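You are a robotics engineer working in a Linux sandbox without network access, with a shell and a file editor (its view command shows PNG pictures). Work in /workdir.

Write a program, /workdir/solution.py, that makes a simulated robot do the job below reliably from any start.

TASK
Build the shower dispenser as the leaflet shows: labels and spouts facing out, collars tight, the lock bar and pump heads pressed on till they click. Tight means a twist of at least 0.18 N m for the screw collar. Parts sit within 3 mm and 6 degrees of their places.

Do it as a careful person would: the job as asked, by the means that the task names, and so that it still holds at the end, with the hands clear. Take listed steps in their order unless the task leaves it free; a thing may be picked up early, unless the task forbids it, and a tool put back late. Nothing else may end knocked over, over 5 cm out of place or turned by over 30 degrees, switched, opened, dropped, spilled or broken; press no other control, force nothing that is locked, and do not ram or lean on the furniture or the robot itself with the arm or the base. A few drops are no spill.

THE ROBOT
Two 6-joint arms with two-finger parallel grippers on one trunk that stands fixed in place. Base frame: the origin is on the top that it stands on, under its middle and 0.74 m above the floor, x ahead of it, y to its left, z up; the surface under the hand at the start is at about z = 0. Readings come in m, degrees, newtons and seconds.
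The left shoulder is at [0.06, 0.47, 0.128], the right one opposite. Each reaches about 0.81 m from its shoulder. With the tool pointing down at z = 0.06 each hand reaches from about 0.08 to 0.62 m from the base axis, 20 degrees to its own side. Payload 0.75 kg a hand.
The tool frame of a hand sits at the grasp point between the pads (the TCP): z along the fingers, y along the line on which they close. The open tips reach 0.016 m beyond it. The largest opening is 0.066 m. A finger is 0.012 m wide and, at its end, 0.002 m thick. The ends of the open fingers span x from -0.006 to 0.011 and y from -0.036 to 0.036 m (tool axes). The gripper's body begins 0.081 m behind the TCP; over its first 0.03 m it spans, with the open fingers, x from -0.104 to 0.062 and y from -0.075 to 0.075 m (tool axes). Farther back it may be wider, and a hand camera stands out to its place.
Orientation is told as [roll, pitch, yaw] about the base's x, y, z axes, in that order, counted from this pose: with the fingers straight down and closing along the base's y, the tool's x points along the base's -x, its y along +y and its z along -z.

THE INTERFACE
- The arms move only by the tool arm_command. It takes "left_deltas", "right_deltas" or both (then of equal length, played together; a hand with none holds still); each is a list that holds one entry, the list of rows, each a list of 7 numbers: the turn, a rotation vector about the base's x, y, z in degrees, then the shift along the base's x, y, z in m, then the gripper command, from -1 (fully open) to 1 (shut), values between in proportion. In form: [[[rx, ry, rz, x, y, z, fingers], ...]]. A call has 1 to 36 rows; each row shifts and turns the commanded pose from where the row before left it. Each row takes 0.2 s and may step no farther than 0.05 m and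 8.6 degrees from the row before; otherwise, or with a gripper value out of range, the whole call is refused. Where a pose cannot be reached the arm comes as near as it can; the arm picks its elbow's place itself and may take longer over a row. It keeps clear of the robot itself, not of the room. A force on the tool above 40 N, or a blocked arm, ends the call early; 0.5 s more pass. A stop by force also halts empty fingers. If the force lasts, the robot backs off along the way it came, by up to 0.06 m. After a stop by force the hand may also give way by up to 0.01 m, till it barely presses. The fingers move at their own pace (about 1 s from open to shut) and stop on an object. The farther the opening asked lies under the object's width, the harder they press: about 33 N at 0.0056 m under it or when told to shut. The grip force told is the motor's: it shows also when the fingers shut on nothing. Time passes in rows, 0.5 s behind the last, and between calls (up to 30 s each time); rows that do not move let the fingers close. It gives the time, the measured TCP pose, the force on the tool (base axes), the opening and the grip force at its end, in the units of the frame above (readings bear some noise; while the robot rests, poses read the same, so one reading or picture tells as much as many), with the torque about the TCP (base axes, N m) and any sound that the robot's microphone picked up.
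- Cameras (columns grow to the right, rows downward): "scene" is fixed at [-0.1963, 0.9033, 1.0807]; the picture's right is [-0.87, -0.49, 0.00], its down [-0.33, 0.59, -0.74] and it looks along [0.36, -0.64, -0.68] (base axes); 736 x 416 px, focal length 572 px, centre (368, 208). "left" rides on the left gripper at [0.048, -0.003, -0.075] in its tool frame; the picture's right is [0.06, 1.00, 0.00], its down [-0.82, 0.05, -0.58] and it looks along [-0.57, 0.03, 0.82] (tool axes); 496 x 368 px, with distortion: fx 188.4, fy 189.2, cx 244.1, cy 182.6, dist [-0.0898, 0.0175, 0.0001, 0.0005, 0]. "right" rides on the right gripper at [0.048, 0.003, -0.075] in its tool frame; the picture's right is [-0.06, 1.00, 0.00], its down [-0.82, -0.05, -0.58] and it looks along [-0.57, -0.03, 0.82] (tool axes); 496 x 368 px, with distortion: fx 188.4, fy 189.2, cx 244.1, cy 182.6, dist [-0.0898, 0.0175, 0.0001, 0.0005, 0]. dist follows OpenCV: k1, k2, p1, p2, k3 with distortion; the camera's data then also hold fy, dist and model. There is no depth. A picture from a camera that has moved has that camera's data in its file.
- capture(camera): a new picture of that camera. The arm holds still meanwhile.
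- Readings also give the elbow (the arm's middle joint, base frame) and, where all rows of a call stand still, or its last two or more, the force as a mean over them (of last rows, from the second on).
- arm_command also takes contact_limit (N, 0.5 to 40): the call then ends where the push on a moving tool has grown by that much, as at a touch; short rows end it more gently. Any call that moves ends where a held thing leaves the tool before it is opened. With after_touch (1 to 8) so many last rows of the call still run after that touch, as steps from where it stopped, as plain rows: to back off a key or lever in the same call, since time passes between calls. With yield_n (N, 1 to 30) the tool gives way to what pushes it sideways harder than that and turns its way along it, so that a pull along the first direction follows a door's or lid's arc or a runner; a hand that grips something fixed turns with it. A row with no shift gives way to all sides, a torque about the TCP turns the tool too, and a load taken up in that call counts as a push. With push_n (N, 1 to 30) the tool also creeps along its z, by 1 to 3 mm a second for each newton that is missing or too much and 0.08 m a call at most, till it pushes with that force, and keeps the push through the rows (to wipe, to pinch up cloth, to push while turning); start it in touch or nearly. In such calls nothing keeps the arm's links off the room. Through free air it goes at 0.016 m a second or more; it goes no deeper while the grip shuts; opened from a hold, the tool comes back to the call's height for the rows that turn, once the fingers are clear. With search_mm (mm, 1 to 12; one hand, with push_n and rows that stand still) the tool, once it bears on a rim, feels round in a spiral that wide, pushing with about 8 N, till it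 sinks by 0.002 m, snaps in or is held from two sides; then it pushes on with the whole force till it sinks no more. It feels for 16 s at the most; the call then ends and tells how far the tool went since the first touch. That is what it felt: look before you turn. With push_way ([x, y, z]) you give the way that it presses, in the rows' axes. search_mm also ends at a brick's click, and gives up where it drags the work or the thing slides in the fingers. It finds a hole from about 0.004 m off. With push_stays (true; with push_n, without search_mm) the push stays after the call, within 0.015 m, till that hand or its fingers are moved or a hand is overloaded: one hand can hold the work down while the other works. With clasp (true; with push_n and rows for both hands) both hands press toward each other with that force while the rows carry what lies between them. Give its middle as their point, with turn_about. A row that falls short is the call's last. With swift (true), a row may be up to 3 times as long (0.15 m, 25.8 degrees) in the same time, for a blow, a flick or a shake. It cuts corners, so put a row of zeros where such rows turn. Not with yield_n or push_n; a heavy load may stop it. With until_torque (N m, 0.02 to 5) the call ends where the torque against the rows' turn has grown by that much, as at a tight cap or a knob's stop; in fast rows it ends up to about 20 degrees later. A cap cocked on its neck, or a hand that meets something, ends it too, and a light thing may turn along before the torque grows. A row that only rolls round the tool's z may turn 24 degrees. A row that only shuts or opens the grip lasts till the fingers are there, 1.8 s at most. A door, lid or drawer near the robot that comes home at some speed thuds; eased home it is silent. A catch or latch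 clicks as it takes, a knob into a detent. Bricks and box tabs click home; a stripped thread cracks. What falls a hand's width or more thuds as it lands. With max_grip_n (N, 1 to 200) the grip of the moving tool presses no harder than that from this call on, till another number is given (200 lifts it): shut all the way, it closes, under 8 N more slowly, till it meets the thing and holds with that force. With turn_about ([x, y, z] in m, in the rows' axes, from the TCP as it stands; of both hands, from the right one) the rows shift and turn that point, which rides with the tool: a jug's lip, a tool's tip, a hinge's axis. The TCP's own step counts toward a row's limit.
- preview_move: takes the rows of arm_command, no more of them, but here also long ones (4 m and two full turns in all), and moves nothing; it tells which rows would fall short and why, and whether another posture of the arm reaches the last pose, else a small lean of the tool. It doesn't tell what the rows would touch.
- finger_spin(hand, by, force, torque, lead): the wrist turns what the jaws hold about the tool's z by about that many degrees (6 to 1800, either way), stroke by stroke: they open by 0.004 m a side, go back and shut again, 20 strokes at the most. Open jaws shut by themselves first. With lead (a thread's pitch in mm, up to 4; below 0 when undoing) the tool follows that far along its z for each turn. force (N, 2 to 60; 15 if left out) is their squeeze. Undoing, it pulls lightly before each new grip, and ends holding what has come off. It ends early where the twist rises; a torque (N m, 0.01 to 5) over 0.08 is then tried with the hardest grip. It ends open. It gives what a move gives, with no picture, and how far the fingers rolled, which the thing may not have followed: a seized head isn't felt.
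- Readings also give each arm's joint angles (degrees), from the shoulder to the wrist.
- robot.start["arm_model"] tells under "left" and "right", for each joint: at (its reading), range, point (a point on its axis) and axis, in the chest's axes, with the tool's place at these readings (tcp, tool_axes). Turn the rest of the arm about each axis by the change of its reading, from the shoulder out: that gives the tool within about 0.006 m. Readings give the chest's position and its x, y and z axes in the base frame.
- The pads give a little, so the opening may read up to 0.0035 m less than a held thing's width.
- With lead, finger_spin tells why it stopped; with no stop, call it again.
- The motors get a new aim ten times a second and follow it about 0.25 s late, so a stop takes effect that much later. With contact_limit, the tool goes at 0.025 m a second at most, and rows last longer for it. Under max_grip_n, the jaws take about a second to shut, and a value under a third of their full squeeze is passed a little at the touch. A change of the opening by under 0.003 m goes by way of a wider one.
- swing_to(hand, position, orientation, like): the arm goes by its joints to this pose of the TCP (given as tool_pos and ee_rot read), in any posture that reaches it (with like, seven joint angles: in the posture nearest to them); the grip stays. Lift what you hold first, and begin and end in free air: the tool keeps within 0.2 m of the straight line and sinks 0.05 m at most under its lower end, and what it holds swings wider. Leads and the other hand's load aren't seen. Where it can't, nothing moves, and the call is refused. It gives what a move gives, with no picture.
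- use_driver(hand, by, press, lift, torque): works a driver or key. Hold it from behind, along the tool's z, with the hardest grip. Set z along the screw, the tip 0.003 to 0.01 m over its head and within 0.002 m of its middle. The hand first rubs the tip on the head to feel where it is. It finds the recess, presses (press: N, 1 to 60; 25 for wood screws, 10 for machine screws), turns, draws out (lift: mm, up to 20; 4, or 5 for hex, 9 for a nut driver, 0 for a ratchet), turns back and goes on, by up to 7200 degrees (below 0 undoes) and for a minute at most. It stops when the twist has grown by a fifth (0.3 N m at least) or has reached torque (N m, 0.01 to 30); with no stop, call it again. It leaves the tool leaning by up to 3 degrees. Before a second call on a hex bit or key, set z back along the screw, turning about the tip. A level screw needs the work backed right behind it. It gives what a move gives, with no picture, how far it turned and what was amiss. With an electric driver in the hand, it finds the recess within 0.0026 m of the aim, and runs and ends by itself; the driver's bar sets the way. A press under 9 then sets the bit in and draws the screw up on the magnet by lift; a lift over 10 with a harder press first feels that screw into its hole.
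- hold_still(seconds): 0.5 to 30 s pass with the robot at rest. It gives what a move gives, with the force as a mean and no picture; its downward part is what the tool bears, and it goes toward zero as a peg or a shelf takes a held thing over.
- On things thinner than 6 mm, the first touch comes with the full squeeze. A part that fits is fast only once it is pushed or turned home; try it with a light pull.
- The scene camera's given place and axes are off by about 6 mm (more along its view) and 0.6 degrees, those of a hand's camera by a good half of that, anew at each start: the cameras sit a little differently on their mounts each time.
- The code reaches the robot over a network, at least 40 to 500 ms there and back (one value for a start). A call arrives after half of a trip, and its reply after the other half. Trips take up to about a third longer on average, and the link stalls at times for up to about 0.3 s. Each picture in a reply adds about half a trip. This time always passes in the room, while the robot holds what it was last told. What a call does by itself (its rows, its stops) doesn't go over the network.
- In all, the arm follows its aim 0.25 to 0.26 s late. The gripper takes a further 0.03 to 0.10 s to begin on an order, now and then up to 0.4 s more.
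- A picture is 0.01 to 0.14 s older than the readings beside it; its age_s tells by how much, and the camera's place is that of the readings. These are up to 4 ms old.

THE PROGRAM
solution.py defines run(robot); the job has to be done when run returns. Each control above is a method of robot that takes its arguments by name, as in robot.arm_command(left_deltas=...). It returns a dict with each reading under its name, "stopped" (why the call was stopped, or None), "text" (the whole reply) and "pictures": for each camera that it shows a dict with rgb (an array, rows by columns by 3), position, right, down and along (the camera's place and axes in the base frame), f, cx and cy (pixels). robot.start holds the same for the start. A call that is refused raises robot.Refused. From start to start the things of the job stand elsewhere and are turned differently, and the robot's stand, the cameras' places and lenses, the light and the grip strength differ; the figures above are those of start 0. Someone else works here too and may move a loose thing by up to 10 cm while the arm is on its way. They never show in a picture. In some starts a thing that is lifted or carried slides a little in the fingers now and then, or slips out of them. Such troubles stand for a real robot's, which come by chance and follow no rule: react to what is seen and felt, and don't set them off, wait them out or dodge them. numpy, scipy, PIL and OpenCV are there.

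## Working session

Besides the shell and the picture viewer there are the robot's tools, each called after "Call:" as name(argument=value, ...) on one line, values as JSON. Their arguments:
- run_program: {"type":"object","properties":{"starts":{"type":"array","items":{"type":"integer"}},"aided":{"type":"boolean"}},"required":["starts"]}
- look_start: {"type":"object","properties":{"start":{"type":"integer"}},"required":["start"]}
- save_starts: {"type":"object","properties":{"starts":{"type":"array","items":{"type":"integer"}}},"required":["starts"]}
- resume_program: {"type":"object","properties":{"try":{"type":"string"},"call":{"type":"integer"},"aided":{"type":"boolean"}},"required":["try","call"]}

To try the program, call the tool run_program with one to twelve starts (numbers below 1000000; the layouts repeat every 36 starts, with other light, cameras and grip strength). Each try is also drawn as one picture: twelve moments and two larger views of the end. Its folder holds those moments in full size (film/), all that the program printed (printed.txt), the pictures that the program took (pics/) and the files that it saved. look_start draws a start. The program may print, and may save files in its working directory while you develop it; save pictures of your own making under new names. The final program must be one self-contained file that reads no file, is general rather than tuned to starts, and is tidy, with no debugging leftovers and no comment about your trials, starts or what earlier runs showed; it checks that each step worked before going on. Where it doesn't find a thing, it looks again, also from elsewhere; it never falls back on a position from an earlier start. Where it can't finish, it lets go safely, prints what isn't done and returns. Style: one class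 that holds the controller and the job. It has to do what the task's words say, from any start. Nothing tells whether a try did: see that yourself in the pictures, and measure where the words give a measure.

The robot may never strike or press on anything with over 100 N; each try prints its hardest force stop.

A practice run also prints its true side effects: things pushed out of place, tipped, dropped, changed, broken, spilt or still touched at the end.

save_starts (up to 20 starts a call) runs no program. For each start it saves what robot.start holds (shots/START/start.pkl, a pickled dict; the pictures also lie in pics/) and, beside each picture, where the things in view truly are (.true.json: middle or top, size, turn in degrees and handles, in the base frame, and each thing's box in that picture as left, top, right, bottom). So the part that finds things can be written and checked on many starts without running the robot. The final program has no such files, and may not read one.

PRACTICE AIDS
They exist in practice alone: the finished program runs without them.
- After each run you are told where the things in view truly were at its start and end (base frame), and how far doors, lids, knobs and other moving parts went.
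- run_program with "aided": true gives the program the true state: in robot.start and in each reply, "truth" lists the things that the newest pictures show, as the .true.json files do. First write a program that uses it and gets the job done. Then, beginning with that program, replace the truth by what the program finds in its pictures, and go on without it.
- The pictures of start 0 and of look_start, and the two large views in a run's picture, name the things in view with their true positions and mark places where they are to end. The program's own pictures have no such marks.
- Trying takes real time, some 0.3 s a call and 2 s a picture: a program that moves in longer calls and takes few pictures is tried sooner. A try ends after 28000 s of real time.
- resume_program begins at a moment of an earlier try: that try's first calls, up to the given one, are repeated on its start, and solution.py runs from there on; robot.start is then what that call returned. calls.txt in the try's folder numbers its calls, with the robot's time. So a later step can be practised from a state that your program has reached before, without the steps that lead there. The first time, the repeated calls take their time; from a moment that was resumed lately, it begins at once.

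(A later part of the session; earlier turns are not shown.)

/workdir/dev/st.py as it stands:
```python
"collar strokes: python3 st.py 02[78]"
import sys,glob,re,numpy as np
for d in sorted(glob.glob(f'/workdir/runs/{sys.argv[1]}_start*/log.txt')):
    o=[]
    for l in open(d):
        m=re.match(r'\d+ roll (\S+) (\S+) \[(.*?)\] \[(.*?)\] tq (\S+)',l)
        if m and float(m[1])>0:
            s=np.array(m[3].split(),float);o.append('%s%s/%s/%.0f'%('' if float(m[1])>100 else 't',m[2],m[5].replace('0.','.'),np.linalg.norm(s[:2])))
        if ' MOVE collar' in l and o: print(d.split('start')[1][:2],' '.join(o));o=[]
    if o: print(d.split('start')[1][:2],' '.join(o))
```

Call:
run_program(starts=[77,81,83,85,94,84,86,88], aided=true)

```text
start 77: the program ran to its end; ended at 1400 s after 739 calls; force stops 0; side effects: none; picture: runs/037_start77/film.png
truly, at the start (base frame, m): orange dispenser bottle middle [0.102, -0.01, 0.071], turned -145.0 degrees; dip tube pump middle [0.345, -0.38, 0.094], turned -90.0 degrees; white dispenser bottle middle [0.472, 0.23, 0.071], turned -68.0 degrees; dip tube pump middle [0.345, -0.44, 0.094], turned -90.0 degrees; green dispenser bottle middle [0.332, 0.005, 0.071], turned -17.0 degrees; dip tube pump middle [0.345, -0.5, 0.094], turned -90.0 degrees; screw collar middle [0.03, -0.246, 0.009], turned 40.0 degrees; pump head middle [0.145, -0.242, 0.011], turned -153.0 degrees; screw collar middle [0.466, -0.271, 0.009], turned -64.0 degrees; pump head middle [0.273, -0.598, 0.011], turned 81.0 degrees; screw collar middle [0.193, -0.122, 0.009], turned 87.0 degrees; pump head middle [0.362, -0.261, 0.011], turned 169.0 degrees; lock bar middle [0.095, 0.269, 0.003], turned 43.0 degrees; leaflet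 middle [0.607, -0.079, 0.133], turned -92.0 degrees
truly, at the end (base frame, m): orange dispenser bottle middle [0.251, -0.082, 0.079], turned -92.0 degrees; white dispenser bottle middle [0.251, -0.149, 0.079], turned -92.0 degrees; green dispenser bottle middle [0.25, -0.217, 0.079], turned -91.0 degrees; dip tube pump middle [0.251, -0.217, 0.106], turned -37.0 degrees; screw collar middle [0.251, -0.149, 0.146], turned -10.0 degrees; pump head middle [0.238, -0.081, 0.186], turned -91.0 degrees; screw collar middle [0.25, -0.217, 0.146], turned 30.0 degrees; pump head middle [0.238, -0.217, 0.186], turned -90.0 degrees; screw collar middle [0.251, -0.082, 0.146], turned 44.0 degrees; pump head middle [0.238, -0.149, 0.186], turned -90.0 degrees; lock bar middle [0.25, -0.15, 0.137], turned 90.0 degrees
The dispenser is built.

start 81: the program ran to its end; ended at 1163 s after 743 calls; force stops 0; side effects: none; picture: runs/037_start81/film.png
truly, at the start (base frame, m): orange dispenser bottle middle [0.418, -0.12, 0.071], turned 42.0 degrees; dip tube pump middle [0.395, -0.33, 0.094], turned -90.0 degrees; white dispenser bottle middle [0.41, 0.132, 0.071], turned 64.0 degrees; dip tube pump middle [0.395, -0.39, 0.094], turned -90.0 degrees; green dispenser bottle middle [0.453, 0.016, 0.071], turned 124.0 degrees; dip tube pump middle [0.395, -0.45, 0.094], turned -90.0 degrees; screw collar middle [0.25, -0.552, 0.009], turned 9.0 degrees; pump head middle [0.331, -0.369, 0.011], turned 104.0 degrees; screw collar middle [0.254, -0.306, 0.009], turned -76.0 degrees; pump head middle [0.149, -0.094, 0.011], turned 42.0 degrees; screw collar middle [0.485, -0.396, 0.009], turned 84.0 degrees; pump head middle [0.502, -0.539,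 0.011], turned 77.0 degrees; lock bar middle [0.178, 0.301, 0.014], turned 28.0 degrees
truly, at the end (base frame, m): orange dispenser bottle middle [0.3, -0.032, 0.079], turned -93.0 degrees; dip tube pump middle [0.3, -0.032, 0.106], turned -48.0 degrees; white dispenser bottle middle [0.3, -0.1, 0.079], turned -92.0 degrees; dip tube pump middle [0.3, -0.099, 0.106], turned -50.0 degrees; green dispenser bottle middle [0.3, -0.168, 0.079], turned -93.0 degrees; dip tube pump middle [0.3, -0.167, 0.106], turned -37.0 degrees; screw collar middle [0.3, -0.168, 0.146], turned 87.0 degrees; pump head middle [0.287, -0.099, 0.186], turned -89.0 degrees; screw collar middle [0.3, -0.032, 0.146], turned -138.0 degrees; pump head middle [0.288, -0.031, 0.186], turned -91.0 degrees; screw collar middle [0.3, -0.1, 0.146], turned 92.0 degrees; pump head middle [0.288, -0.168, 0.186], turned -89.0 degrees; lock bar middle [0.3, -0.1, 0.137], turned 90.0 degrees
The dispenser is built.

start 83: the program ran to its end; ended at 1521 s after 788 calls; force stops 0; side effects: none; picture: runs/037_start83/film.png
truly, at the start (base frame, m): dip tube pump middle [0.395, -0.23, 0.094], turned -90.0 degrees; white dispenser bottle middle [0.4, 0.319, 0.071], turned -15.0 degrees; dip tube pump middle [0.395, -0.29, 0.094], turned -90.0 degrees; green dispenser bottle middle [0.438, 0.215, 0.071], turned 84.0 degrees; dip tube pump middle [0.395, -0.35, 0.094], turned -90.0 degrees; screw collar middle [0.087, -0.085, 0.009], turned 141.0 degrees; pump head middle [0.155, 0.077, 0.011], turned -165.0 degrees; screw collar middle [0.269, -0.301, 0.009], turned -132.0 degrees; pump head middle [0.221, -0.178, 0.011], turned -169.0 degrees; screw collar middle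 [0.339, -0.269, 0.009], turned -122.0 degrees; pump head middle [0.539, -0.358, 0.011], turned -66.0 degrees; lock bar middle [0.293, 0.3, 0.01], turned 97.0 degrees; leaflet middle [0.599, -0.088, 0.133], turned -72.0 degrees
truly, at the end (base frame, m): orange dispenser bottle middle [0.3, 0.068, 0.079], turned -93.0 degrees; white dispenser bottle middle [0.301, 0.0, 0.079], turned -91.0 degrees; dip tube pump middle [0.3, 0.001, 0.106], turned -60.0 degrees; green dispenser bottle middle [0.3, -0.068, 0.079], turned -93.0 degrees; dip tube pump middle [0.3, -0.068, 0.106], turned -49.0 degrees; screw collar middle [0.3, 0.068, 0.146], turned -154.0 degrees; pump head middle [0.287, 0.068, 0.186], turned -88.0 degrees; screw collar middle [0.3, -0.068, 0.146], turned -149.0 degrees; pump head middle [0.288, 0.0, 0.186], turned -88.0 degrees; screw collar middle [0.301, 0.0, 0.146], turned 49.0 degrees; pump head middle [0.287, -0.069, 0.187], turned -89.0 degrees; lock bar middle [0.3, 0.0, 0.137], turned 90.0 degrees
The dispenser is built.

start 85: the program ran to its end; ended at 1587 s after 832 calls; force stops 0; side effects: none; picture: runs/037_start85/film.png
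truly, at the start (base frame, m): orange dispenser bottle middle [0.049, 0.189, 0.071], turned 53.0 degrees; dip tube pump middle [0.395, -0.33, 0.094], turned -90.0 degrees; white dispenser bottle middle [0.422, 0.305, 0.071], turned 125.0 degrees; dip tube pump middle [0.395, -0.39, 0.094], turned -90.0 degrees; green dispenser bottle middle [0.409, 0.066, 0.071], turned -72.0 degrees; dip tube pump middle [0.395, -0.45, 0.094], turned -90.0 degrees; screw collar middle [0.322, -0.388, 0.009], turned -36.0 degrees; pump head middle [0.422, -0.007, 0.011], turned 109.0 degrees; screw collar middle [0.383, -0.088, 0.009], turned 138.0 degrees; pump head middle [0.21, -0.292, 0.011], turned 95.0 degrees; screw collar middle [0.412, -0.227, 0.009], turned -155.0 degrees; pump head middle [0.2, -0.217, 0.011], turned -74.0 degrees; lock bar middle [0.155, 0.006, 0.003], turned -77.0 degrees
truly, at the end (base frame, m): orange dispenser bottle middle [0.3, -0.031, 0.079], turned -92.0 degrees; dip tube pump middle [0.3, -0.031, 0.106], turned -53.0 degrees; white dispenser bottle middle [0.3, -0.1, 0.079], turned -92.0 degrees; dip tube pump middle [0.3, -0.1, 0.106], turned -48.0 degrees; green dispenser bottle middle [0.3, -0.168, 0.079], turned -93.0 degrees; dip tube pump middle [0.3, -0.168, 0.106], turned -35.0 degrees; screw collar middle [0.3, -0.168, 0.146], turned 169.0 degrees; pump head middle [0.287, -0.032, 0.186], turned -90.0 degrees; screw collar middle [0.3, -0.031, 0.146], turned 127.0 degrees; pump head middle [0.288, -0.168, 0.187], turned -89.0 degrees; screw collar middle [0.3, -0.1, 0.146], turned -152.0 degrees; pump head middle [0.287, -0.101, 0.186], turned -89.0 degrees; lock bar middle [0.3, -0.1, 0.137], turned 90.0 degrees
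The dispenser is built.

start 94: the program ran to its end; ended at 1899 s after 1259 calls; force stops 0; side effects: none; picture: runs/037_start94/film.png
truly, at the start (base frame, m): orange dispenser bottle middle [0.303, 0.63, 0.071], turned -105.0 degrees; dip tube pump middle [0.395, -0.13, 0.094], turned -90.0 degrees; white dispenser bottle middle [0.452, 0.371, 0.071], turned 104.0 degrees; dip tube pump middle [0.395, -0.19, 0.094], turned -90.0 degrees; green dispenser bottle middle [0.443, 0.145, 0.071], turned -46.0 degrees; dip tube pump middle [0.395, -0.25, 0.094], turned -90.0 degrees; screw collar middle [0.17, -0.284, 0.009], turned -171.0 degrees; pump head middle [0.189, 0.195, 0.011], turned -2.0 degrees; screw collar middle [0.235, -0.058, 0.009], turned 143.0 degrees; pump head middle [0.055, -0.245, 0.011], turned 109.0 degrees; screw collar middle [0.364, -0.372, 0.009], turned 131.0 degrees; pump head middle [0.043, -0.114, 0.011], turned 45.0 degrees; lock bar middle [0.174, 0.299, 0.013], turned -175.0 degrees; leaflet middle [0.639, 0.165, 0.133], turned -91.0 degrees
truly, at the end (base frame, m): orange dispenser bottle middle [0.3, 0.168, 0.079], turned -93.0 degrees; white dispenser bottle middle [0.3, 0.1, 0.079], turned -92.0 degrees; green dispenser bottle middle [0.301, 0.032, 0.079], turned -92.0 degrees; dip tube pump middle [0.3, 0.032, 0.106], turned -64.0 degrees; screw collar middle [0.3, 0.1, 0.146], turned 164.0 degrees; pump head middle [0.287, 0.168, 0.186], turned -92.0 degrees; screw collar middle [0.3, 0.168, 0.146], turned -175.0 degrees; pump head middle [0.288, 0.032, 0.186], turned -89.0 degrees; screw collar middle [0.301, 0.032, 0.146], turned -180.0 degrees; pump head middle [0.287, 0.099, 0.186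], turned -89.0 degrees; lock bar middle [0.3, 0.1, 0.137], turned 90.0 degrees
Setback: the collar does not go into its place
The dispenser is built.

start 84: the program ran to its end; ended at 1603 s after 961 calls; force stops 0; side effects: none; picture: runs/037_start84/film.png
truly, at the start (base frame, m): orange dispenser bottle middle [0.379, 0.299, 0.071], turned -150.0 degrees; dip tube pump middle [0.395, -0.13, 0.094], turned -90.0 degrees; white dispenser bottle middle [0.379, 0.41, 0.071], turned -93.0 degrees; dip tube pump middle [0.395, -0.19, 0.094], turned -90.0 degrees; green dispenser bottle middle [0.37, 0.111, 0.071], turned -164.0 degrees; dip tube pump middle [0.395, -0.25, 0.094], turned -90.0 degrees; screw collar middle [0.287, -0.186, 0.009], turned -35.0 degrees; pump head middle [0.402, 0.216, 0.011], turned 124.0 degrees; screw collar middle [0.252, -0.112, 0.009], turned 106.0 degrees; screw collar middle [0.122, -0.236, 0.009], turned 108.0 degrees; pump head middle [0.184, -0.167, 0.011], turned 57.0 degrees; lock bar middle [0.142, 0.15, 0.003], turned -115.0 degrees; leaflet middle [0.613, 0.045, 0.133], turned -90.0 degrees
truly, at the end (base frame, m): orange dispenser bottle middle [0.3, 0.168, 0.079], turned -93.0 degrees; dip tube pump middle [0.3, 0.168, 0.106], turned -63.0 degrees; white dispenser bottle middle [0.3, 0.1, 0.079], turned -93.0 degrees; dip tube pump middle [0.299, 0.1, 0.106], turned -81.0 degrees; green dispenser bottle middle [0.301, 0.032, 0.079], turned -92.0 degrees; dip tube pump middle [0.3, 0.032, 0.106], turned -65.0 degrees; screw collar middle [0.3, 0.1, 0.146], turned 12.0 degrees; pump head middle [0.287, 0.167, 0.187], turned -88.0 degrees; screw collar middle [0.3, 0.168, 0.146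], turned 123.0 degrees; pump head middle [0.287, 0.032, 0.186], turned -89.0 degrees; screw collar middle [0.301, 0.032, 0.146], turned 103.0 degrees; pump head middle [0.287, 0.1, 0.186], turned -89.0 degrees; lock bar middle [0.3, 0.1, 0.137], turned -90.0 degrees
The dispenser is built.

start 86: the program ran to its end; ended at 1204 s after 743 calls; force stops 0; side effects: none; picture: runs/037_start86/film.png
truly, at the start (base frame, m): orange dispenser bottle middle [0.084, 0.064, 0.071], turned 159.0 degrees; dip tube pump middle [0.395, -0.28, 0.094], turned -90.0 degrees; white dispenser bottle middle [0.09, 0.146, 0.071], turned 106.0 degrees; dip tube pump middle [0.395, -0.34, 0.094], turned -90.0 degrees; green dispenser bottle middle [0.417, 0.041, 0.071], turned 2.0 degrees; dip tube pump middle [0.395, -0.4, 0.094], turned -90.0 degrees; screw collar middle [0.519, -0.441, 0.009], turned 78.0 degrees; pump head middle [0.225, -0.167, 0.011], turned -162.0 degrees; screw collar middle [0.416, -0.158, 0.009], turned -57.0 degrees; pump head middle [0.315, -0.267, 0.011], turned 73.0 degrees; screw collar middle [0.071, -0.206, 0.009], turned 126.0 degrees; pump head middle [0.23, -0.337, 0.011], turned -140.0 degrees; lock bar middle [0.239, 0.243, 0.017], turned 91.0 degrees
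truly, at the end (base frame, m): orange dispenser bottle middle [0.3, 0.019, 0.079], turned -92.0 degrees; dip tube pump middle [0.299, 0.019, 0.106], turned -63.0 degrees; white dispenser bottle middle [0.3, -0.05, 0.079], turned -92.0 degrees; dip tube pump middle [0.3, -0.05, 0.106], turned -62.0 degrees; green dispenser bottle middle [0.3, -0.118, 0.079], turned -92.0 degrees; dip tube pump middle [0.3, -0.118, 0.106], turned -47.0 degrees; screw collar middle [0.3, -0.118, 0.146], turned 108.0 degrees; pump head middle [0.287, 0.019, 0.186], turned -90.0 degrees; screw collar middle [0.3, 0.019, 0.146], turned -65.0 degrees; pump head middle [0.287, -0.051, 0.186], turned -89.0 degrees; screw collar middle [0.3, -0.05, 0.146], turned 81.0 degrees; pump head middle [0.288, -0.118, 0.186], turned -92.0 degrees; lock bar middle [0.3, -0.05, 0.137], turned -90.0 degrees
The dispenser is built.

start 88: the program ran to its end; ended at 1258 s after 737 calls; force stops 0; side effects: none; picture: runs/037_start88/film.png
truly, at the start (base frame, m): orange dispenser bottle middle [0.179, -0.007, 0.071], turned -79.0 degrees; dip tube pump middle [0.395, -0.23, 0.094], turned -90.0 degrees; white dispenser bottle middle [0.439, 0.193, 0.071], turned 52.0 degrees; dip tube pump middle [0.395, -0.29, 0.094], turned -90.0 degrees; green dispenser bottle middle [0.353, 0.233, 0.071], turned 12.0 degrees; dip tube pump middle [0.395, -0.35, 0.094], turned -90.0 degrees; screw collar middle [0.548, -0.323, 0.009], turned 147.0 degrees; pump head middle [0.359, 0.051, 0.011], turned -140.0 degrees; screw collar middle [0.466, -0.165, 0.009], turned -176.0 degrees; pump head middle [0.266, -0.284, 0.011], turned -119.0 degrees; screw collar middle [0.401, -0.066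, 0.009], turned 171.0 degrees; pump head middle [0.061, -0.101, 0.011], turned -45.0 degrees; lock bar middle [0.236, 0.264, 0.015], turned 98.0 degrees; leaflet middle [0.646, 0.036, 0.133], turned -85.0 degrees
truly, at the end (base frame, m): orange dispenser bottle middle [0.3, 0.068, 0.079], turned -93.0 degrees; dip tube pump middle [0.3, 0.068, 0.106], turned -82.0 degrees; white dispenser bottle middle [0.3, 0.0, 0.079], turned -93.0 degrees; dip tube pump middle [0.3, 0.001, 0.106], turned -65.0 degrees; green dispenser bottle middle [0.3, -0.067, 0.079], turned -90.0 degrees; dip tube pump middle [0.3, -0.066, 0.106], turned -47.0 degrees; screw collar middle [0.3, -0.067, 0.146], turned 172.0 degrees; pump head middle [0.287, 0.068, 0.186], turned -91.0 degrees; screw collar middle [0.3, 0.0, 0.146], turned -61.0 degrees; pump head middle [0.287, -0.066, 0.186], turned -91.0 degrees; screw collar middle [0.3, 0.068, 0.146], turned 107.0 degrees; pump head middle [0.287, 0.001, 0.186], turned -91.0 degrees; lock bar middle [0.3, 0.0, 0.137], turned -90.0 degrees
The dispenser is built.
```

```bash
cd /workdir/runs; for d in 037_*; do echo $d $(grep " feel " $d/log.txt | awk '{printf "%s%s:%s ", substr($3,1,1), ($4=="True"?"":"!"), $5}'); done; python3 ../dev/st.py 037 | cut -c1-170; grep -n "feel collar False" 037_start94/log.txt | head -1
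```

```text
037_start77 o:0 w:0 g:0 p:0 p:0 p:0 c:0 c:15 c:8 b:0 h:0 h:0 h:0
037_start81 o:0 w:0 g:0 p:0 p:0 p:0 c:10 c:8 c:15 b:0 h:0 h:0 h:0
037_start83 o:0 w:0 g:0 p:0 p:0 p:0 c:0 c:24 c:10 b:17 h:0 h:0 h:0
037_start84 o:0 w:0 g:0 p:0 p:0 p:0 p:0 c:0 c:127 c:17 b:0 h:0 h:0 h:0
037_start85 o:0 w:0 g:0 p:0 p:0 p:0 c:0 c:0 c:0 b:16 h:0 h:17 h:0
037_start86 o:0 w:0 g:0 p:0 p:0 p:0 c:0 c:0 c:0 b:0 h:0 h:0 h:0
037_start88 o:0 w:0 g:0 p:0 p:0 p:0 c:9 c:0 c:0 b:0 h:0 h:0 h:0
037_start94 o:0 w:0 g:0 p:0 p:0 p:0 p:0 c:0 c!:96 c!:118 c!:102 c:32 c:0 b:0 h:0 h:0 h:0
77 248/.05/2 248/.02/0 235/-.01/1 t16/.03/1 t6/.07/1
77 248/.01/2 248/.06/1 236/-.05/1 t4/-.03/0 t8/.00/0
77 248/.08/2 249/.02/0 232/-.02/0 t41/.28/2
81 251/.03/1 251/.05/3 227/-.03/0 t10/-.01/0 t1/.01/0
81 250/.03/0 250/.07/0 230/.02/0 t6/-.02/0 t1/.04/0
81 250/.02/1 251/.06/1 227/-.02/1 t5/.00/0 t11/-.01/0
83 251/.07/3 251/.04/1 227/.02/1 t7/.01/0 t4/.05/0
83 250/.04/1 249/.05/0 233/-.02/0 t7/.06/0 t0/.00/0
83 248/.04/1 248/.03/1 232/-.03/1 t21/.03/2 t1/-.01/0
84 247/.07/2 247/.04/1 232/-.01/1 t6/.03/0 t2/-.02/0
84 249/-.01/3 248/.03/1 194/.00/2 t41/.13/1 t20/.02/0 t0/.01/0
84 247/.08/1 248/.02/1 245/.25/1 t13/.03/1 t22/.28/1
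85 249/.01/1 249/.04/3 230/-.03/2 t38/.57/5
85 249/.05/1 49/-.05/1 t42/.01/2 249/.05/0 140/-.03/2 t10/-.01/1 t1/.05/0
85 249/.04/2 249/.00/1 233/.04/1 t5/-.01/0 t3/.02/0
86 249/.01/2 248/.06/1 249/-.01/1 13/-.05/0 t13/.03/1 t21/.44/4
86 247/.05/0 247/.03/2 232/-.03/1 t7/.01/0 t4/.02/0
86 252/.02/2 251/.03/0 226/-.02/1 t39/.43/2
88 251/.05/1 251/.05/1 223/-.03/2 t11/.01/1 t22/.24/1 t2/.04/0 t6/.02/0
88 250/.07/2 249/.02/0 249/.24/1 t3/-.03/1 t18/.00/1
88 251/.07/1 251/.04/0 105/-.04/1 t42/.03/1 82/-.02/1 t40/.29/4
94 251/.05/1 252/.03/1 227/-.02/2 t6/-.01/0 t1/.01/0
94 252/.06/2 252/.06/2 226/.00/2 t12/.05/1 t5/.02/1
94 47/.02/1 t42/.08/1 252/.05/2 251/-.02/1 170/-.03/2 t5/.06/1 t10/.06/0
188:588 feel collar False 96 (2.1 11.5) [-3.8 -3.5 11.3]
```

```bash
cd /workdir; ls; wc -l src/*.py solution.py; ls runs | tail -20
```

```text
__pycache__
dev
pics
runs
shots
solution.py
src
start0
v
   177 src/a_geo.py
   267 src/b_shape.py
   210 src/c_vis.py
   124 src/d_cal.py
   155 src/e_find.py
   209 src/f_plan.py
   223 src/m_ctl.py
   180 src/n_see.py
   396 src/o_move.py
  2029 solution.py
  3970 total
035_start17
035_start22
035_start27
035_start4
036_start72
036_start73
036_start74
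036_start75
036_start76
036_start77
036_start78
036_start80
037_start77
037_start81
037_start83
037_start84
037_start85
037_start86
037_start88
037_start94
```

```bash
cd /workdir; cat src/o_move.py
```

```text
    # -- choosing moves

    def place_of(self, kind, bay):
        """Where a part of a bay belongs and what it sits on there, or None while that is missing."""
        if kind in BAYS or kind == "bar":
            return self.cradle.pose @ frame(POST_TOP * UP if kind == "bar" else (0, BAYS[kind], CRADLE_FLOOR)), self.cradle
        seat = self.built.get((bay if kind == "pump" else "pump", bay))
        height = {"pump": BOTTLE_TOP, "collar": THREAD_START, "head": HEAD_SEAT}[kind]
        return seat and (upright(carry(seat.pose, height * UP), yaw_of(self.cradle.pose)), seat)

    def free_seats(self, kind):
        """The empty places, other than the table, where a thing of a kind can sit."""
        places = [self.place_of(kind, bay) for bay in (BAYS if INVENTORY[kind] > 1 else [kind])] if kind in PARTS else []
        if kind == "pump":
            places += [(rack.pose @ frame((0, k * RACK_PITCH, RACK_TOP)), rack) for rack in self.every("rack") for k in (-1, 0, 1)]
        taken = [thing.pose for thing in self.every(kind) if all(thing is not arm.held for arm in self.arms.values())]
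        return [place for place in places if place and all(apart(place[0], pose) > 0.02 for pose in taken)]

    def spots(self, thing):
        """Places where a thing can wait: poses, each with the thing that it would sit on."""
        if thing.kind == "pump":
            return self.free_seats("pump")
        poses = upright(self.random.uniform((0.08, -0.4, 0), (0.48, 0.4, 0), (1500, 3)), self.random.uniform(-np.pi, np.pi, 1500))
        if lean_of(thing.pose) > 45 * DEG:
            poses[::2] = poses[::2] @ shifted(thing.pose, thing.pose[:3, 3] * (-1, -1, 0))
        balls = PARTS[thing.kind].balls
        points = carry(poses, balls[:, :3]).reshape(-1, 3)
        room = np.min([distance_to(gather([other]), points) for other in self.obstacles(thing)[1:]], 0).reshape(len(poses), -1)
        poses = poses[(room - balls[:, 3]).min(1) > 0.025]
        poses = poses[np.argsort(np.abs(poses[:, 1, 3]) * self.random.uniform(0, 1, len(poses)) ** 2)]
        propped = [rest.pose @ frame(shift + (0, REST_LENGTH / 2, REST_TOP)) for rest in self.every("rest") if thing.kind == "bar"
                   for shift in np.r_[[FOOT], lattice([-0.011, 0.011], [-0.016, 0.016], [0])]]
        return [(pose, None) for pose in [*propped, *poses[:60]]]

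    def grasp_costs(self, thing, pose, seat, among=True):
        """For each arm, how awkward each grasp is with the thing at a pose."""
        handling, pose = PARTS[thing.kind], raised(pose, max(-pose[2, 3], 0))
        things, grasps = self.obstacles(thing) + [Record(shape=thing.shape, pose=pose)], handling.grasps
        places, cants = (pose @ grasps.tool @ frame(PINCH))[:, :3, 3], np.abs(grasps.tool[:, 2, 1])
        balanced = np.linalg.norm((places - carry(pose, handling.balls[:, :3].mean(0)))[:, :2], axis=1) < 0.04
        bumps = cdist(places, self.bumps).min(1, initial=np.inf)
        risks = np.where(among & balanced, grasps.risk if seat else 10 * cants + 6 * ramp(bumps, 0.009, 0.003), np.inf)
        costs = {hand: risks + self.restless * self.random.uniform(0, 1, len(grasps)) for hand in self.arms}
        for hand, arm in self.arms.items():
            for opening in np.unique(grasps.opening[np.isfinite(costs[hand])]):
                alike = np.isfinite(costs[hand]) & (grasps.opening == opening)
                costs[hand][alike] += column_costs(arm, pose @ grasps.tool[alike], opening, handling.rise if seat else HOVER, things)
        return costs

    def best_move(self, thing, taking, leaving):
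        options = [Record(arm=arm, cost=cost, take=take, leave=leave) for hand, arm in self.arms.items()
                   for cost, take, leave in [pair_grasps(PARTS[thing.kind], taking[hand], leaving[hand])]]
        return min(options, key=lambda option: option.cost)

    def plan_move(self, thing, goal, seat):
        """The next move that brings a thing toward its goal: straight there, or to a place between."""
        taking, leaving = self.grasp_costs(thing, thing.pose, thing.seat), self.grasp_costs(thing, goal, seat)
        best = self.best_move(thing, taking, leaving)
        best.goal, best.seat = goal, seat
        sides = PARTS[thing.kind].sides
        useful = np.isfinite([*taking.values(), *leaving.values()]).any(0).reshape(-1, sides).any(1).repeat(sides)
        for spot, under in self.spots(thing) if best.cost > RELAY_COST + 1 else []:
            there = self.grasp_costs(thing, spot, under, useful)
            first = self.best_move(thing, taking, there)
            first.cost += RELAY_COST + min(self.best_move(thing, there, leaving).cost, DETOUR_COST)
            if first.cost < best.cost:
                best, first.goal, first.seat = first, spot, under
        if not np.isfinite(best.cost):
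            self.lose(thing, f"no grasp brings the {thing.kind} to its place")
        return best

    # -- handling

    def reach_for(self, arm, thing, grasp, hover, point=PINCH):
        """Comes down to a grasp with the fingers open, and makes sure twice that the thing is there."""
        self.travel(arm, motor_joints(arm, raised(thing.pose @ grasp, hover)))
        for height in (0.02, 0.011):
            fit = self.sight(thing, self.look(arm))
            if fit.match < GOOD_MATCH:
                self.lose(thing, f"the {thing.kind} is not where it was")
            thing.pose = upright(fit.pose[:3, 3], yaw_of(thing.pose)) if thing.kind == "collar" else fit.pose
            target = thing.pose @ grasp
            self.settle(arm, raised(target, self.miss(arm, target, point)[1]), point, 0.004, 3)
            self.glide(arm, raised(target, height))
        left = self.lower(arm, target, point, 0.005)
        if left > 0.004:
            self.bumps = np.vstack([self.bumps, carry(target, PINCH)])
            raise Setback(f"the fingers were held up over the {thing.kind}")
        if left > 0.0008:
            self.rise(arm, 0.001)
            target = raised(target, left + 0.001)
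        self.settle(arm, target, point, 0.001, 3)

    def pick(self, arm, thing, grasp):
        """Takes a thing from above and lifts it clear; if it slides in the fingers, puts it back."""
        arm.asked = grasp.opening
        self.reach_for(arm, thing, grasp.tool, HOVER)
        self.shut_fingers(arm)
        if not -0.007 < arm.opening - grasp.width < 0.003:
            self.lose(thing, f"the fingers missed the {thing.kind}")
        arm.held, arm.hold, arm.hold_match = thing, inverse(self.tool(arm)) @ thing.pose, 1
        arm.hold[1, 3] -= (arm.hold @ grasp.tool)[1, 3]
        self.views = [Record(**{**vars(view), "mask": cover_mask(view, [thing])}) for view in self.views]
        arm.grasp, arm.taken, place, seat, thing.seat = grasp, arm.hold, thing.pose, thing.seat, None
        self.rise(arm, PARTS[thing.kind].rise if seat else 0.03)
        self.check_hold(arm)
        if seat is None and (inverse(arm.taken) @ arm.hold)[2, 3] < -0.005:
            self.put(arm, place, None, strict=False)
            raise Setback(f"the {thing.kind} slid in the fingers")

    def vantage(self, arm, above, point):
        """Joint angles near a pose above a seat from which the held thing hides little of the seat."""
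        local = carry(inverse(above), point)
        way = unit(above[:3, 0] * (1, 1, 0))
        shift = np.clip((local[0] - 0.036) / (above[:3, 0] @ way), -0.04, 0.03)
        joints = motor_joints(arm, shifted(above, np.outer(shift * np.linspace(0, 1, 9), way)))
        fine = (joint_margin(joints) > 5 * DEG) & (clearance(arm, joints, self.balls(arm), self.obstacles(arm.held)) > 0.003)
        return joints[np.cumprod(fine[1:]).sum()]

    def approach(self, arm, goal, seat, strict):
        """Carries the held thing over its goal and looks at both. Gives the goal as it was seen."""
        rise = PARTS[arm.held.kind].rise if seat else HOVER
        self.travel(arm, self.vantage(arm, raised(goal @ inverse(arm.hold), rise + 0.004), goal[:3, 3]),
                    high=seat is not None or arm.held.kind in BAYS)
        view, sound = self.check_hold(arm)
        room = clearance(arm, motor_joints(arm, goal[None] @ inverse(arm.hold)), BODY_BALLS, self.obstacles(arm.held))
        if strict and not (sound and room > 0):
            raise Setback(f"the {arm.held.kind} sits badly in the fingers")
        if seat is not None:
            fit = self.sight(seat, view)
            if fit.match > 0.45 and fit.seen > 12:
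                goal = shifted(goal, (fit.pose @ inverse(seat.pose) @ goal - goal)[:3, 3])
        self.glide(arm, raised(goal @ inverse(arm.hold), rise))
        return goal

    def insert(self, arm, goal, strict):
        """Steers the held thing down through its gates and into its seat. Tells whether it got there."""
        handling, self.sounds, passed = PARTS[arm.held.kind], [], None
        for top, bottom, corners, within in handling.gates:
            if not self.check_hold(arm)[1] and strict:
                return False
            target, points = goal @ inverse(arm.hold), carry(arm.hold, corners)
            if passed is not None and self.miss(arm, target, carry(arm.hold, passed))[0] > 0.009:
                return False
            if self.miss(arm, target, points)[1] > top + 0.01 and self.glide(arm, raised(target, top + 0.004)):
                return False
            self.settle(arm, raised(target, top), points, within, 5)
            left = self.lower(arm, raised(target, bottom - 0.001), points, 0.005 if bottom else 0.0035)
            if bottom and left > 0.006:
                return False
            passed = corners
        if not self.feel_in(arm, target, points, handling.play):
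            return False
        for force in (10, 15, 19) if handling.clicks else ():
            if not self.heard("snap") and self.miss(arm, target, points)[1] > -0.003:
                self.press(arm, force)
        return self.heard("snap") or not handling.clicks

    def feel_in(self, arm, target, points, play):
        """While a rim holds the thing up, lifts it a little and tries beside. Tells whether it sank in."""
        axes = turn(2, yaw_of(self.tool(arm)))
        centre, hops, least = target, [], np.inf
        for _ in range(24):
            left = self.miss(arm, target, points)[1]
            if left < play or self.heard("snap"):
                return True
            if left < least - 0.0025:
                shift = np.mean(np.reshape(carry(self.tool(arm), points) - carry(target, points), (-1, 3)), 0)
                centre, hops, least = shifted(target, shift * (1, 1, 0)), list(HOPS), left
            if not hops:
                break
            spot = shifted(centre, axes @ hops.pop(0))
            self.rise(arm, 0.003)
            self.settle(arm, raised(spot, left + 0.003), points, 0.0004, 4)
            self.lower(arm, raised(spot, -0.001), points, 0.003)
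        return False

    def put(self, arm, goal, seat, strict=True):
        """Sets the held thing on the table or into a seat, lets go and checks that it is there."""
        thing = arm.held
        for _ in range(3):
            seen = self.approach(arm, goal, seat, strict)
            if seat is None:
                self.glide(arm, raised(seen @ inverse(arm.hold), 0.012))
                self.lower(arm, raised(seen @ inverse(arm.hold), -0.003), stride=0.003)
                break
            if self.insert(arm, seen, strict):
                break
            self.anchor(arm)
            if self.heard("snap"):
                break
            self.rise(arm, PARTS[thing.kind].rise - self.miss(arm, seen @ inverse(arm.hold))[1])
        else:
            raise Setback(f"the {thing.kind} does not go into its place")
        arm.held, thing.pose, thing.seat = None, goal, seat
        self.open_fingers(arm, arm.grasp.opening)
        self.rise(arm, 0.05 if seat else HOVER)
        self.confirm(thing, fast=seat is not None and PARTS[thing.kind].clicks)

    def put_aside(self, arm):
        """Sets down what an arm holds, at the handiest place where it can wait."""
        thing, handling, options = arm.held, PARTS[arm.held.kind], []
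        for spot, seat in self.spots(thing):
            goals = spot @ upright((0, 0, 0), np.arange(0, 360, 15 if seat else 360) * DEG)
            costs = column_costs(arm, raised(goals @ inverse(arm.hold), 0 if seat else 0.012), arm.grasp.opening,
                                 handling.rise if seat else HOVER, self.obstacles(thing))
            options.append((costs.min() + 5 * apart(spot, self.tool(arm)), goals[costs.argmin()], seat))
        cost, goal, seat = min(options, key=lambda option: option[0], default=(np.inf, None, None))
        if not np.isfinite(cost):
            raise Setback(f"there is no place to set the {thing.kind} down")
        self.put(arm, goal, seat, strict=False)

    def let_go(self, arm):
        """Lowers what an arm holds onto whatever lies beneath it, and opens the fingers."""
        self.lower(arm, raised(self.tool(arm), -(self.tool(arm) @ arm.hold)[2, 3]), stride=0.005)
        arm.held = None
        self.open_fingers(arm, arm.grasp.opening)
        self.rise(arm, 0.05)

    def recover(self):
        """Brings both hands, empty, into free air."""
        for arm in self.arms.values():
            if arm.held is not None:
                self.anchor(arm)
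                self.put_aside(arm)
            elif np.abs(arm.joints - PARKED[arm.hand]).max() > 10 * DEG:
                self.open_fingers(arm, min(max(arm.asked, arm.opening + 0.012, 0.03), OPEN))
                self.rise(arm, np.clip(0.22 - self.tool(arm)[2, 3], 0.005, 0.05))

    # -- the job

    def sits_right(self, thing, goal):
        error = step_between(goal, thing.pose)
        askew = 0 if thing.kind not in BAYS else abs(error[2]) if thing.faced else np.pi
        return thing.seat is not None and apart(thing.pose, goal) < 0.008 and error[5] < 0.0035 and max(askew, lean_of(thing.pose)) < 5 * DEG

    def install(self, kind, bay):
        """Brings a part to its place in a bay, by way of a place between where it must. Gives the part."""
        for _ in range(6):
            if (kind, bay) in self.built:
                return self.built[kind, bay]
            if kind in self.last_seen or not self.loose(kind):
                self.seek(kind)
            goal, seat = self.place_of(kind, bay)
            thing = max(self.loose(kind), key=lambda one: one.pose[1, 3] + 9 * (apart(one.pose, goal) < 0.02)
                        + self.restless * self.random.uniform())
            if kind in BAYS and not thing.faced and lean_of(thing.pose) < 45 * DEG:
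                self.face(thing)
            if not self.sits_right(thing, goal):
                move = self.plan_move(thing, goal, seat)
                self.pick(move.arm, thing, move.take)
                self.put(move.arm, move.goal @ move.leave.tool @ inverse(move.take.tool), move.seat)
            if self.sits_right(thing, goal):
                self.built[kind, bay] = thing
        raise Setback(f"the {kind} does not come to sit right")

    def fit_bottle(self, bay):
        """Stands a bottle in its bay and checks that its label faces out."""
        bottle = self.install(bay, bay)
        self.views = self.views[-1:]
        self.face(bottle)
        if abs(wrapped(yaw_of(bottle.pose) - yaw_of(self.cradle.pose))) > 45 * DEG:
            del self.built[bay, bay]
            raise Setback(f"the {bay} bottle's label does not face out")

    def fit_collar(self, bay):
        """Sets a collar on a neck and screws it down, stroke by stroke, till it is tight."""
        collar = self.install("collar", bay)
        grips = tool_at(COLLAR_GRIP * UP, np.arange(0, 360, 5) * DEG)
        options = [(arm, grip, motor_joints(arm, raised(upright(collar.pose[:3, 3]) @ grip, 0.025)))
                   for arm in self.arms.values() for grip in grips]
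        arm, grip, _ = max(options, key=lambda option: min(option[2][2], 60 * DEG) - abs(option[2][5] + STROKE_END))
        arm.asked, collar.pose = COLLAR_OPENING, upright(collar.pose[:3, 3])
        self.reach_for(arm, collar, grip, 0.025, FOOT)
        start, lowest = arm.joints[5], self.place_of("collar", bay)[0][2, 3] - THREAD_LENGTH
        for _ in range(12):
            if not collar.snug:
                self.screw(arm, collar, start, lowest)
            elif self.tighten(arm, collar):
                self.rise(arm, 0.035)
                collar.seat.shape = SHAPES["capped"]
                self.confirm(collar, fast=True)
                if collar.pose[2, 3] > lowest + 0.004:
                    raise Setback("the collar is tight but not down")
                return
        self.lose(collar, "the collar does not take the thread")

    def screw(self, arm, collar, start, lowest):
        """Gives a collar one long stroke with a light grip, sinking with its thread, and notes if it runs up snug."""
        self.roll(arm, start - arm.joints[5], 8 * DEG)
        self.grip_collar(arm, collar, 0.001, 15 if collar.turned < 400 * DEG else 20)
        stroke = STROKE_END - start
        sink = np.clip(collar.pose[2, 3] - lowest, 0, THREAD_PITCH * stroke / (2 * np.pi))
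        stiff = self.roll(arm, stroke, 7.5 * DEG, sink, until_torque=SNUG) or arm.twist > SNUG + 0.02
        turned = arm.joints[5] - start
        collar.turned, collar.pose = collar.turned + turned, raised(collar.pose, -sink * turned / stroke)
        collar.snug = stiff and (collar.turned > 600 * DEG or turned < 60 * DEG)
        self.release_collar(arm, collar)

    def collar_grip(self, arm, collar):
        return tool_at(carry(collar.pose, COLLAR_GRIP * UP), yaw_of(self.tool(arm)) - np.pi)

    def grip_collar(self, arm, collar, offset, force):
        """Looks at the collar between the open fingers and grips it, this far from the roll's axis."""
        fit = self.sight(collar, self.look(arm))
        if fit.match > GOOD_MATCH:
            collar.pose = upright(fit.pose[:3, 3])
        self.settle(arm, self.collar_grip(arm, collar) @ frame((-offset, 0, 0)), FOOT)
        self.shut_fingers(arm, force)
        if abs(arm.opening - 2 * COLLAR_RADIUS + 0.001) > 0.004:
            raise Setback("the fingers missed the collar")

    def release_collar(self, arm, collar):
        """Opens the fingers and, if they have crept aside, centres them on the collar again."""
        self.open_fingers(arm, COLLAR_OPENING)
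        aside = self.miss(arm, self.collar_grip(arm, collar), FOOT)[0]
        if aside > 0.011:
            raise Setback("the fingers came off the collar")
        if aside > 0.0045:
            self.settle(arm, self.collar_grip(arm, collar), FOOT, 0.002, 3)

    def tighten(self, arm, collar):
        """Turns a collar slowly with the pads' middle and the full grip.

        It is tight when it stops the turn twice with the twist wanted, or bears that twist while the fingers slip.
        """
        self.roll(arm, min(80 * DEG - arm.joints[5], -10 * DEG), 8 * DEG)
        self.grip_collar(arm, collar, 0.0025, 200)
        tight = all("torque" in (self.roll(arm, angle, 1.2 * DEG, until_torque=TIGHT) or "") for angle in (42 * DEG, 24 * DEG))
        tight, collar.snug = tight or arm.twist > TIGHT, tight or arm.twist > SNUG + 0.04
        self.release_collar(arm, collar)
        return tight

    def fit_head(self, bay):
        """Presses a pump head on, looks where its spout points and, if need be, turns it to face out."""
        head = self.install("head", bay)
        for _ in range(5):
            view = self.look_at(carry(head.pose, SPOUT), UP, 0.13)
            fit = self.sight(head, view)
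            if fit.match < GOOD_MATCH:
                continue
            head.pose = upright(head.pose[:3, 3], yaw_of(aim_spout(view, fit.pose)))
            error = wrapped(yaw_of(self.cradle.pose) - yaw_of(head.pose))
            if abs(error) < 3.2 * DEG:
                return
            costs = self.grasp_costs(head, head.pose, head.seat)
            move = self.best_move(head, costs, costs)
            move.arm.asked = move.take.opening
            self.reach_for(move.arm, head, move.take.tool, HOVER)
            self.shut_fingers(move.arm)
            goal = nudged(head.pose, np.r_[UP * error, FOOT])
            self.glide(move.arm, goal @ inverse(head.pose) @ self.tool(move.arm))
            head.pose = goal
            self.open_fingers(move.arm, move.take.opening)
            self.rise(move.arm, 0.05)
        raise Setback("the spout does not face out")

    def insist(self, step, tries=10):
        """Does a step, and again after each setback. Tells whether it was done."""
        for attempt in range(tries):
            self.restless = 0.25 * attempt
            try:
                if attempt:
                    self.recover()
                step()
                return True
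            except (Setback, self.robot.Refused) as setback:
                print("Setback:", setback)
        return False

    def build(self):
        steps = [("looking over the table", self.survey)]
        steps += [(f"finding the {kind}", partial(self.locate, kind)) for kind in ("rack", *BAYS)]
        steps += [(f"the {bay} bottle", partial(self.fit_bottle, bay)) for bay in BAYS]
        steps += [(f"the {bay} bottle's pump", partial(self.install, "pump", bay)) for bay in BAYS]
        steps += [(f"the {bay} bottle's collar", partial(self.fit_collar, bay)) for bay in BAYS]
        steps += [("the lock bar", partial(self.install, "bar", "bar"))]
        steps += [(f"the {bay} bottle's pump head", partial(self.fit_head, bay)) for bay in BAYS]
        while steps and self.insist(steps[0][1]):
            steps.pop(0)
        if steps and not self.insist(self.recover, 2):
            for arm in self.arms.values():
                if arm.held is not None:
                    self.insist(partial(self.let_go, arm), 1)
        self.insist(self.park, 3)
        print("Not done: " + ", ".join(name for name, _ in steps) if steps else "The dispenser is built.")

    def park(self):
        for arm in self.arms.values():
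            if np.abs(arm.joints - PARKED[arm.hand]).max() > 10 * DEG:
                self.travel_alone(arm, PARKED[arm.hand])


def run(robot):
    DispenserBuilder(robot).build()
```

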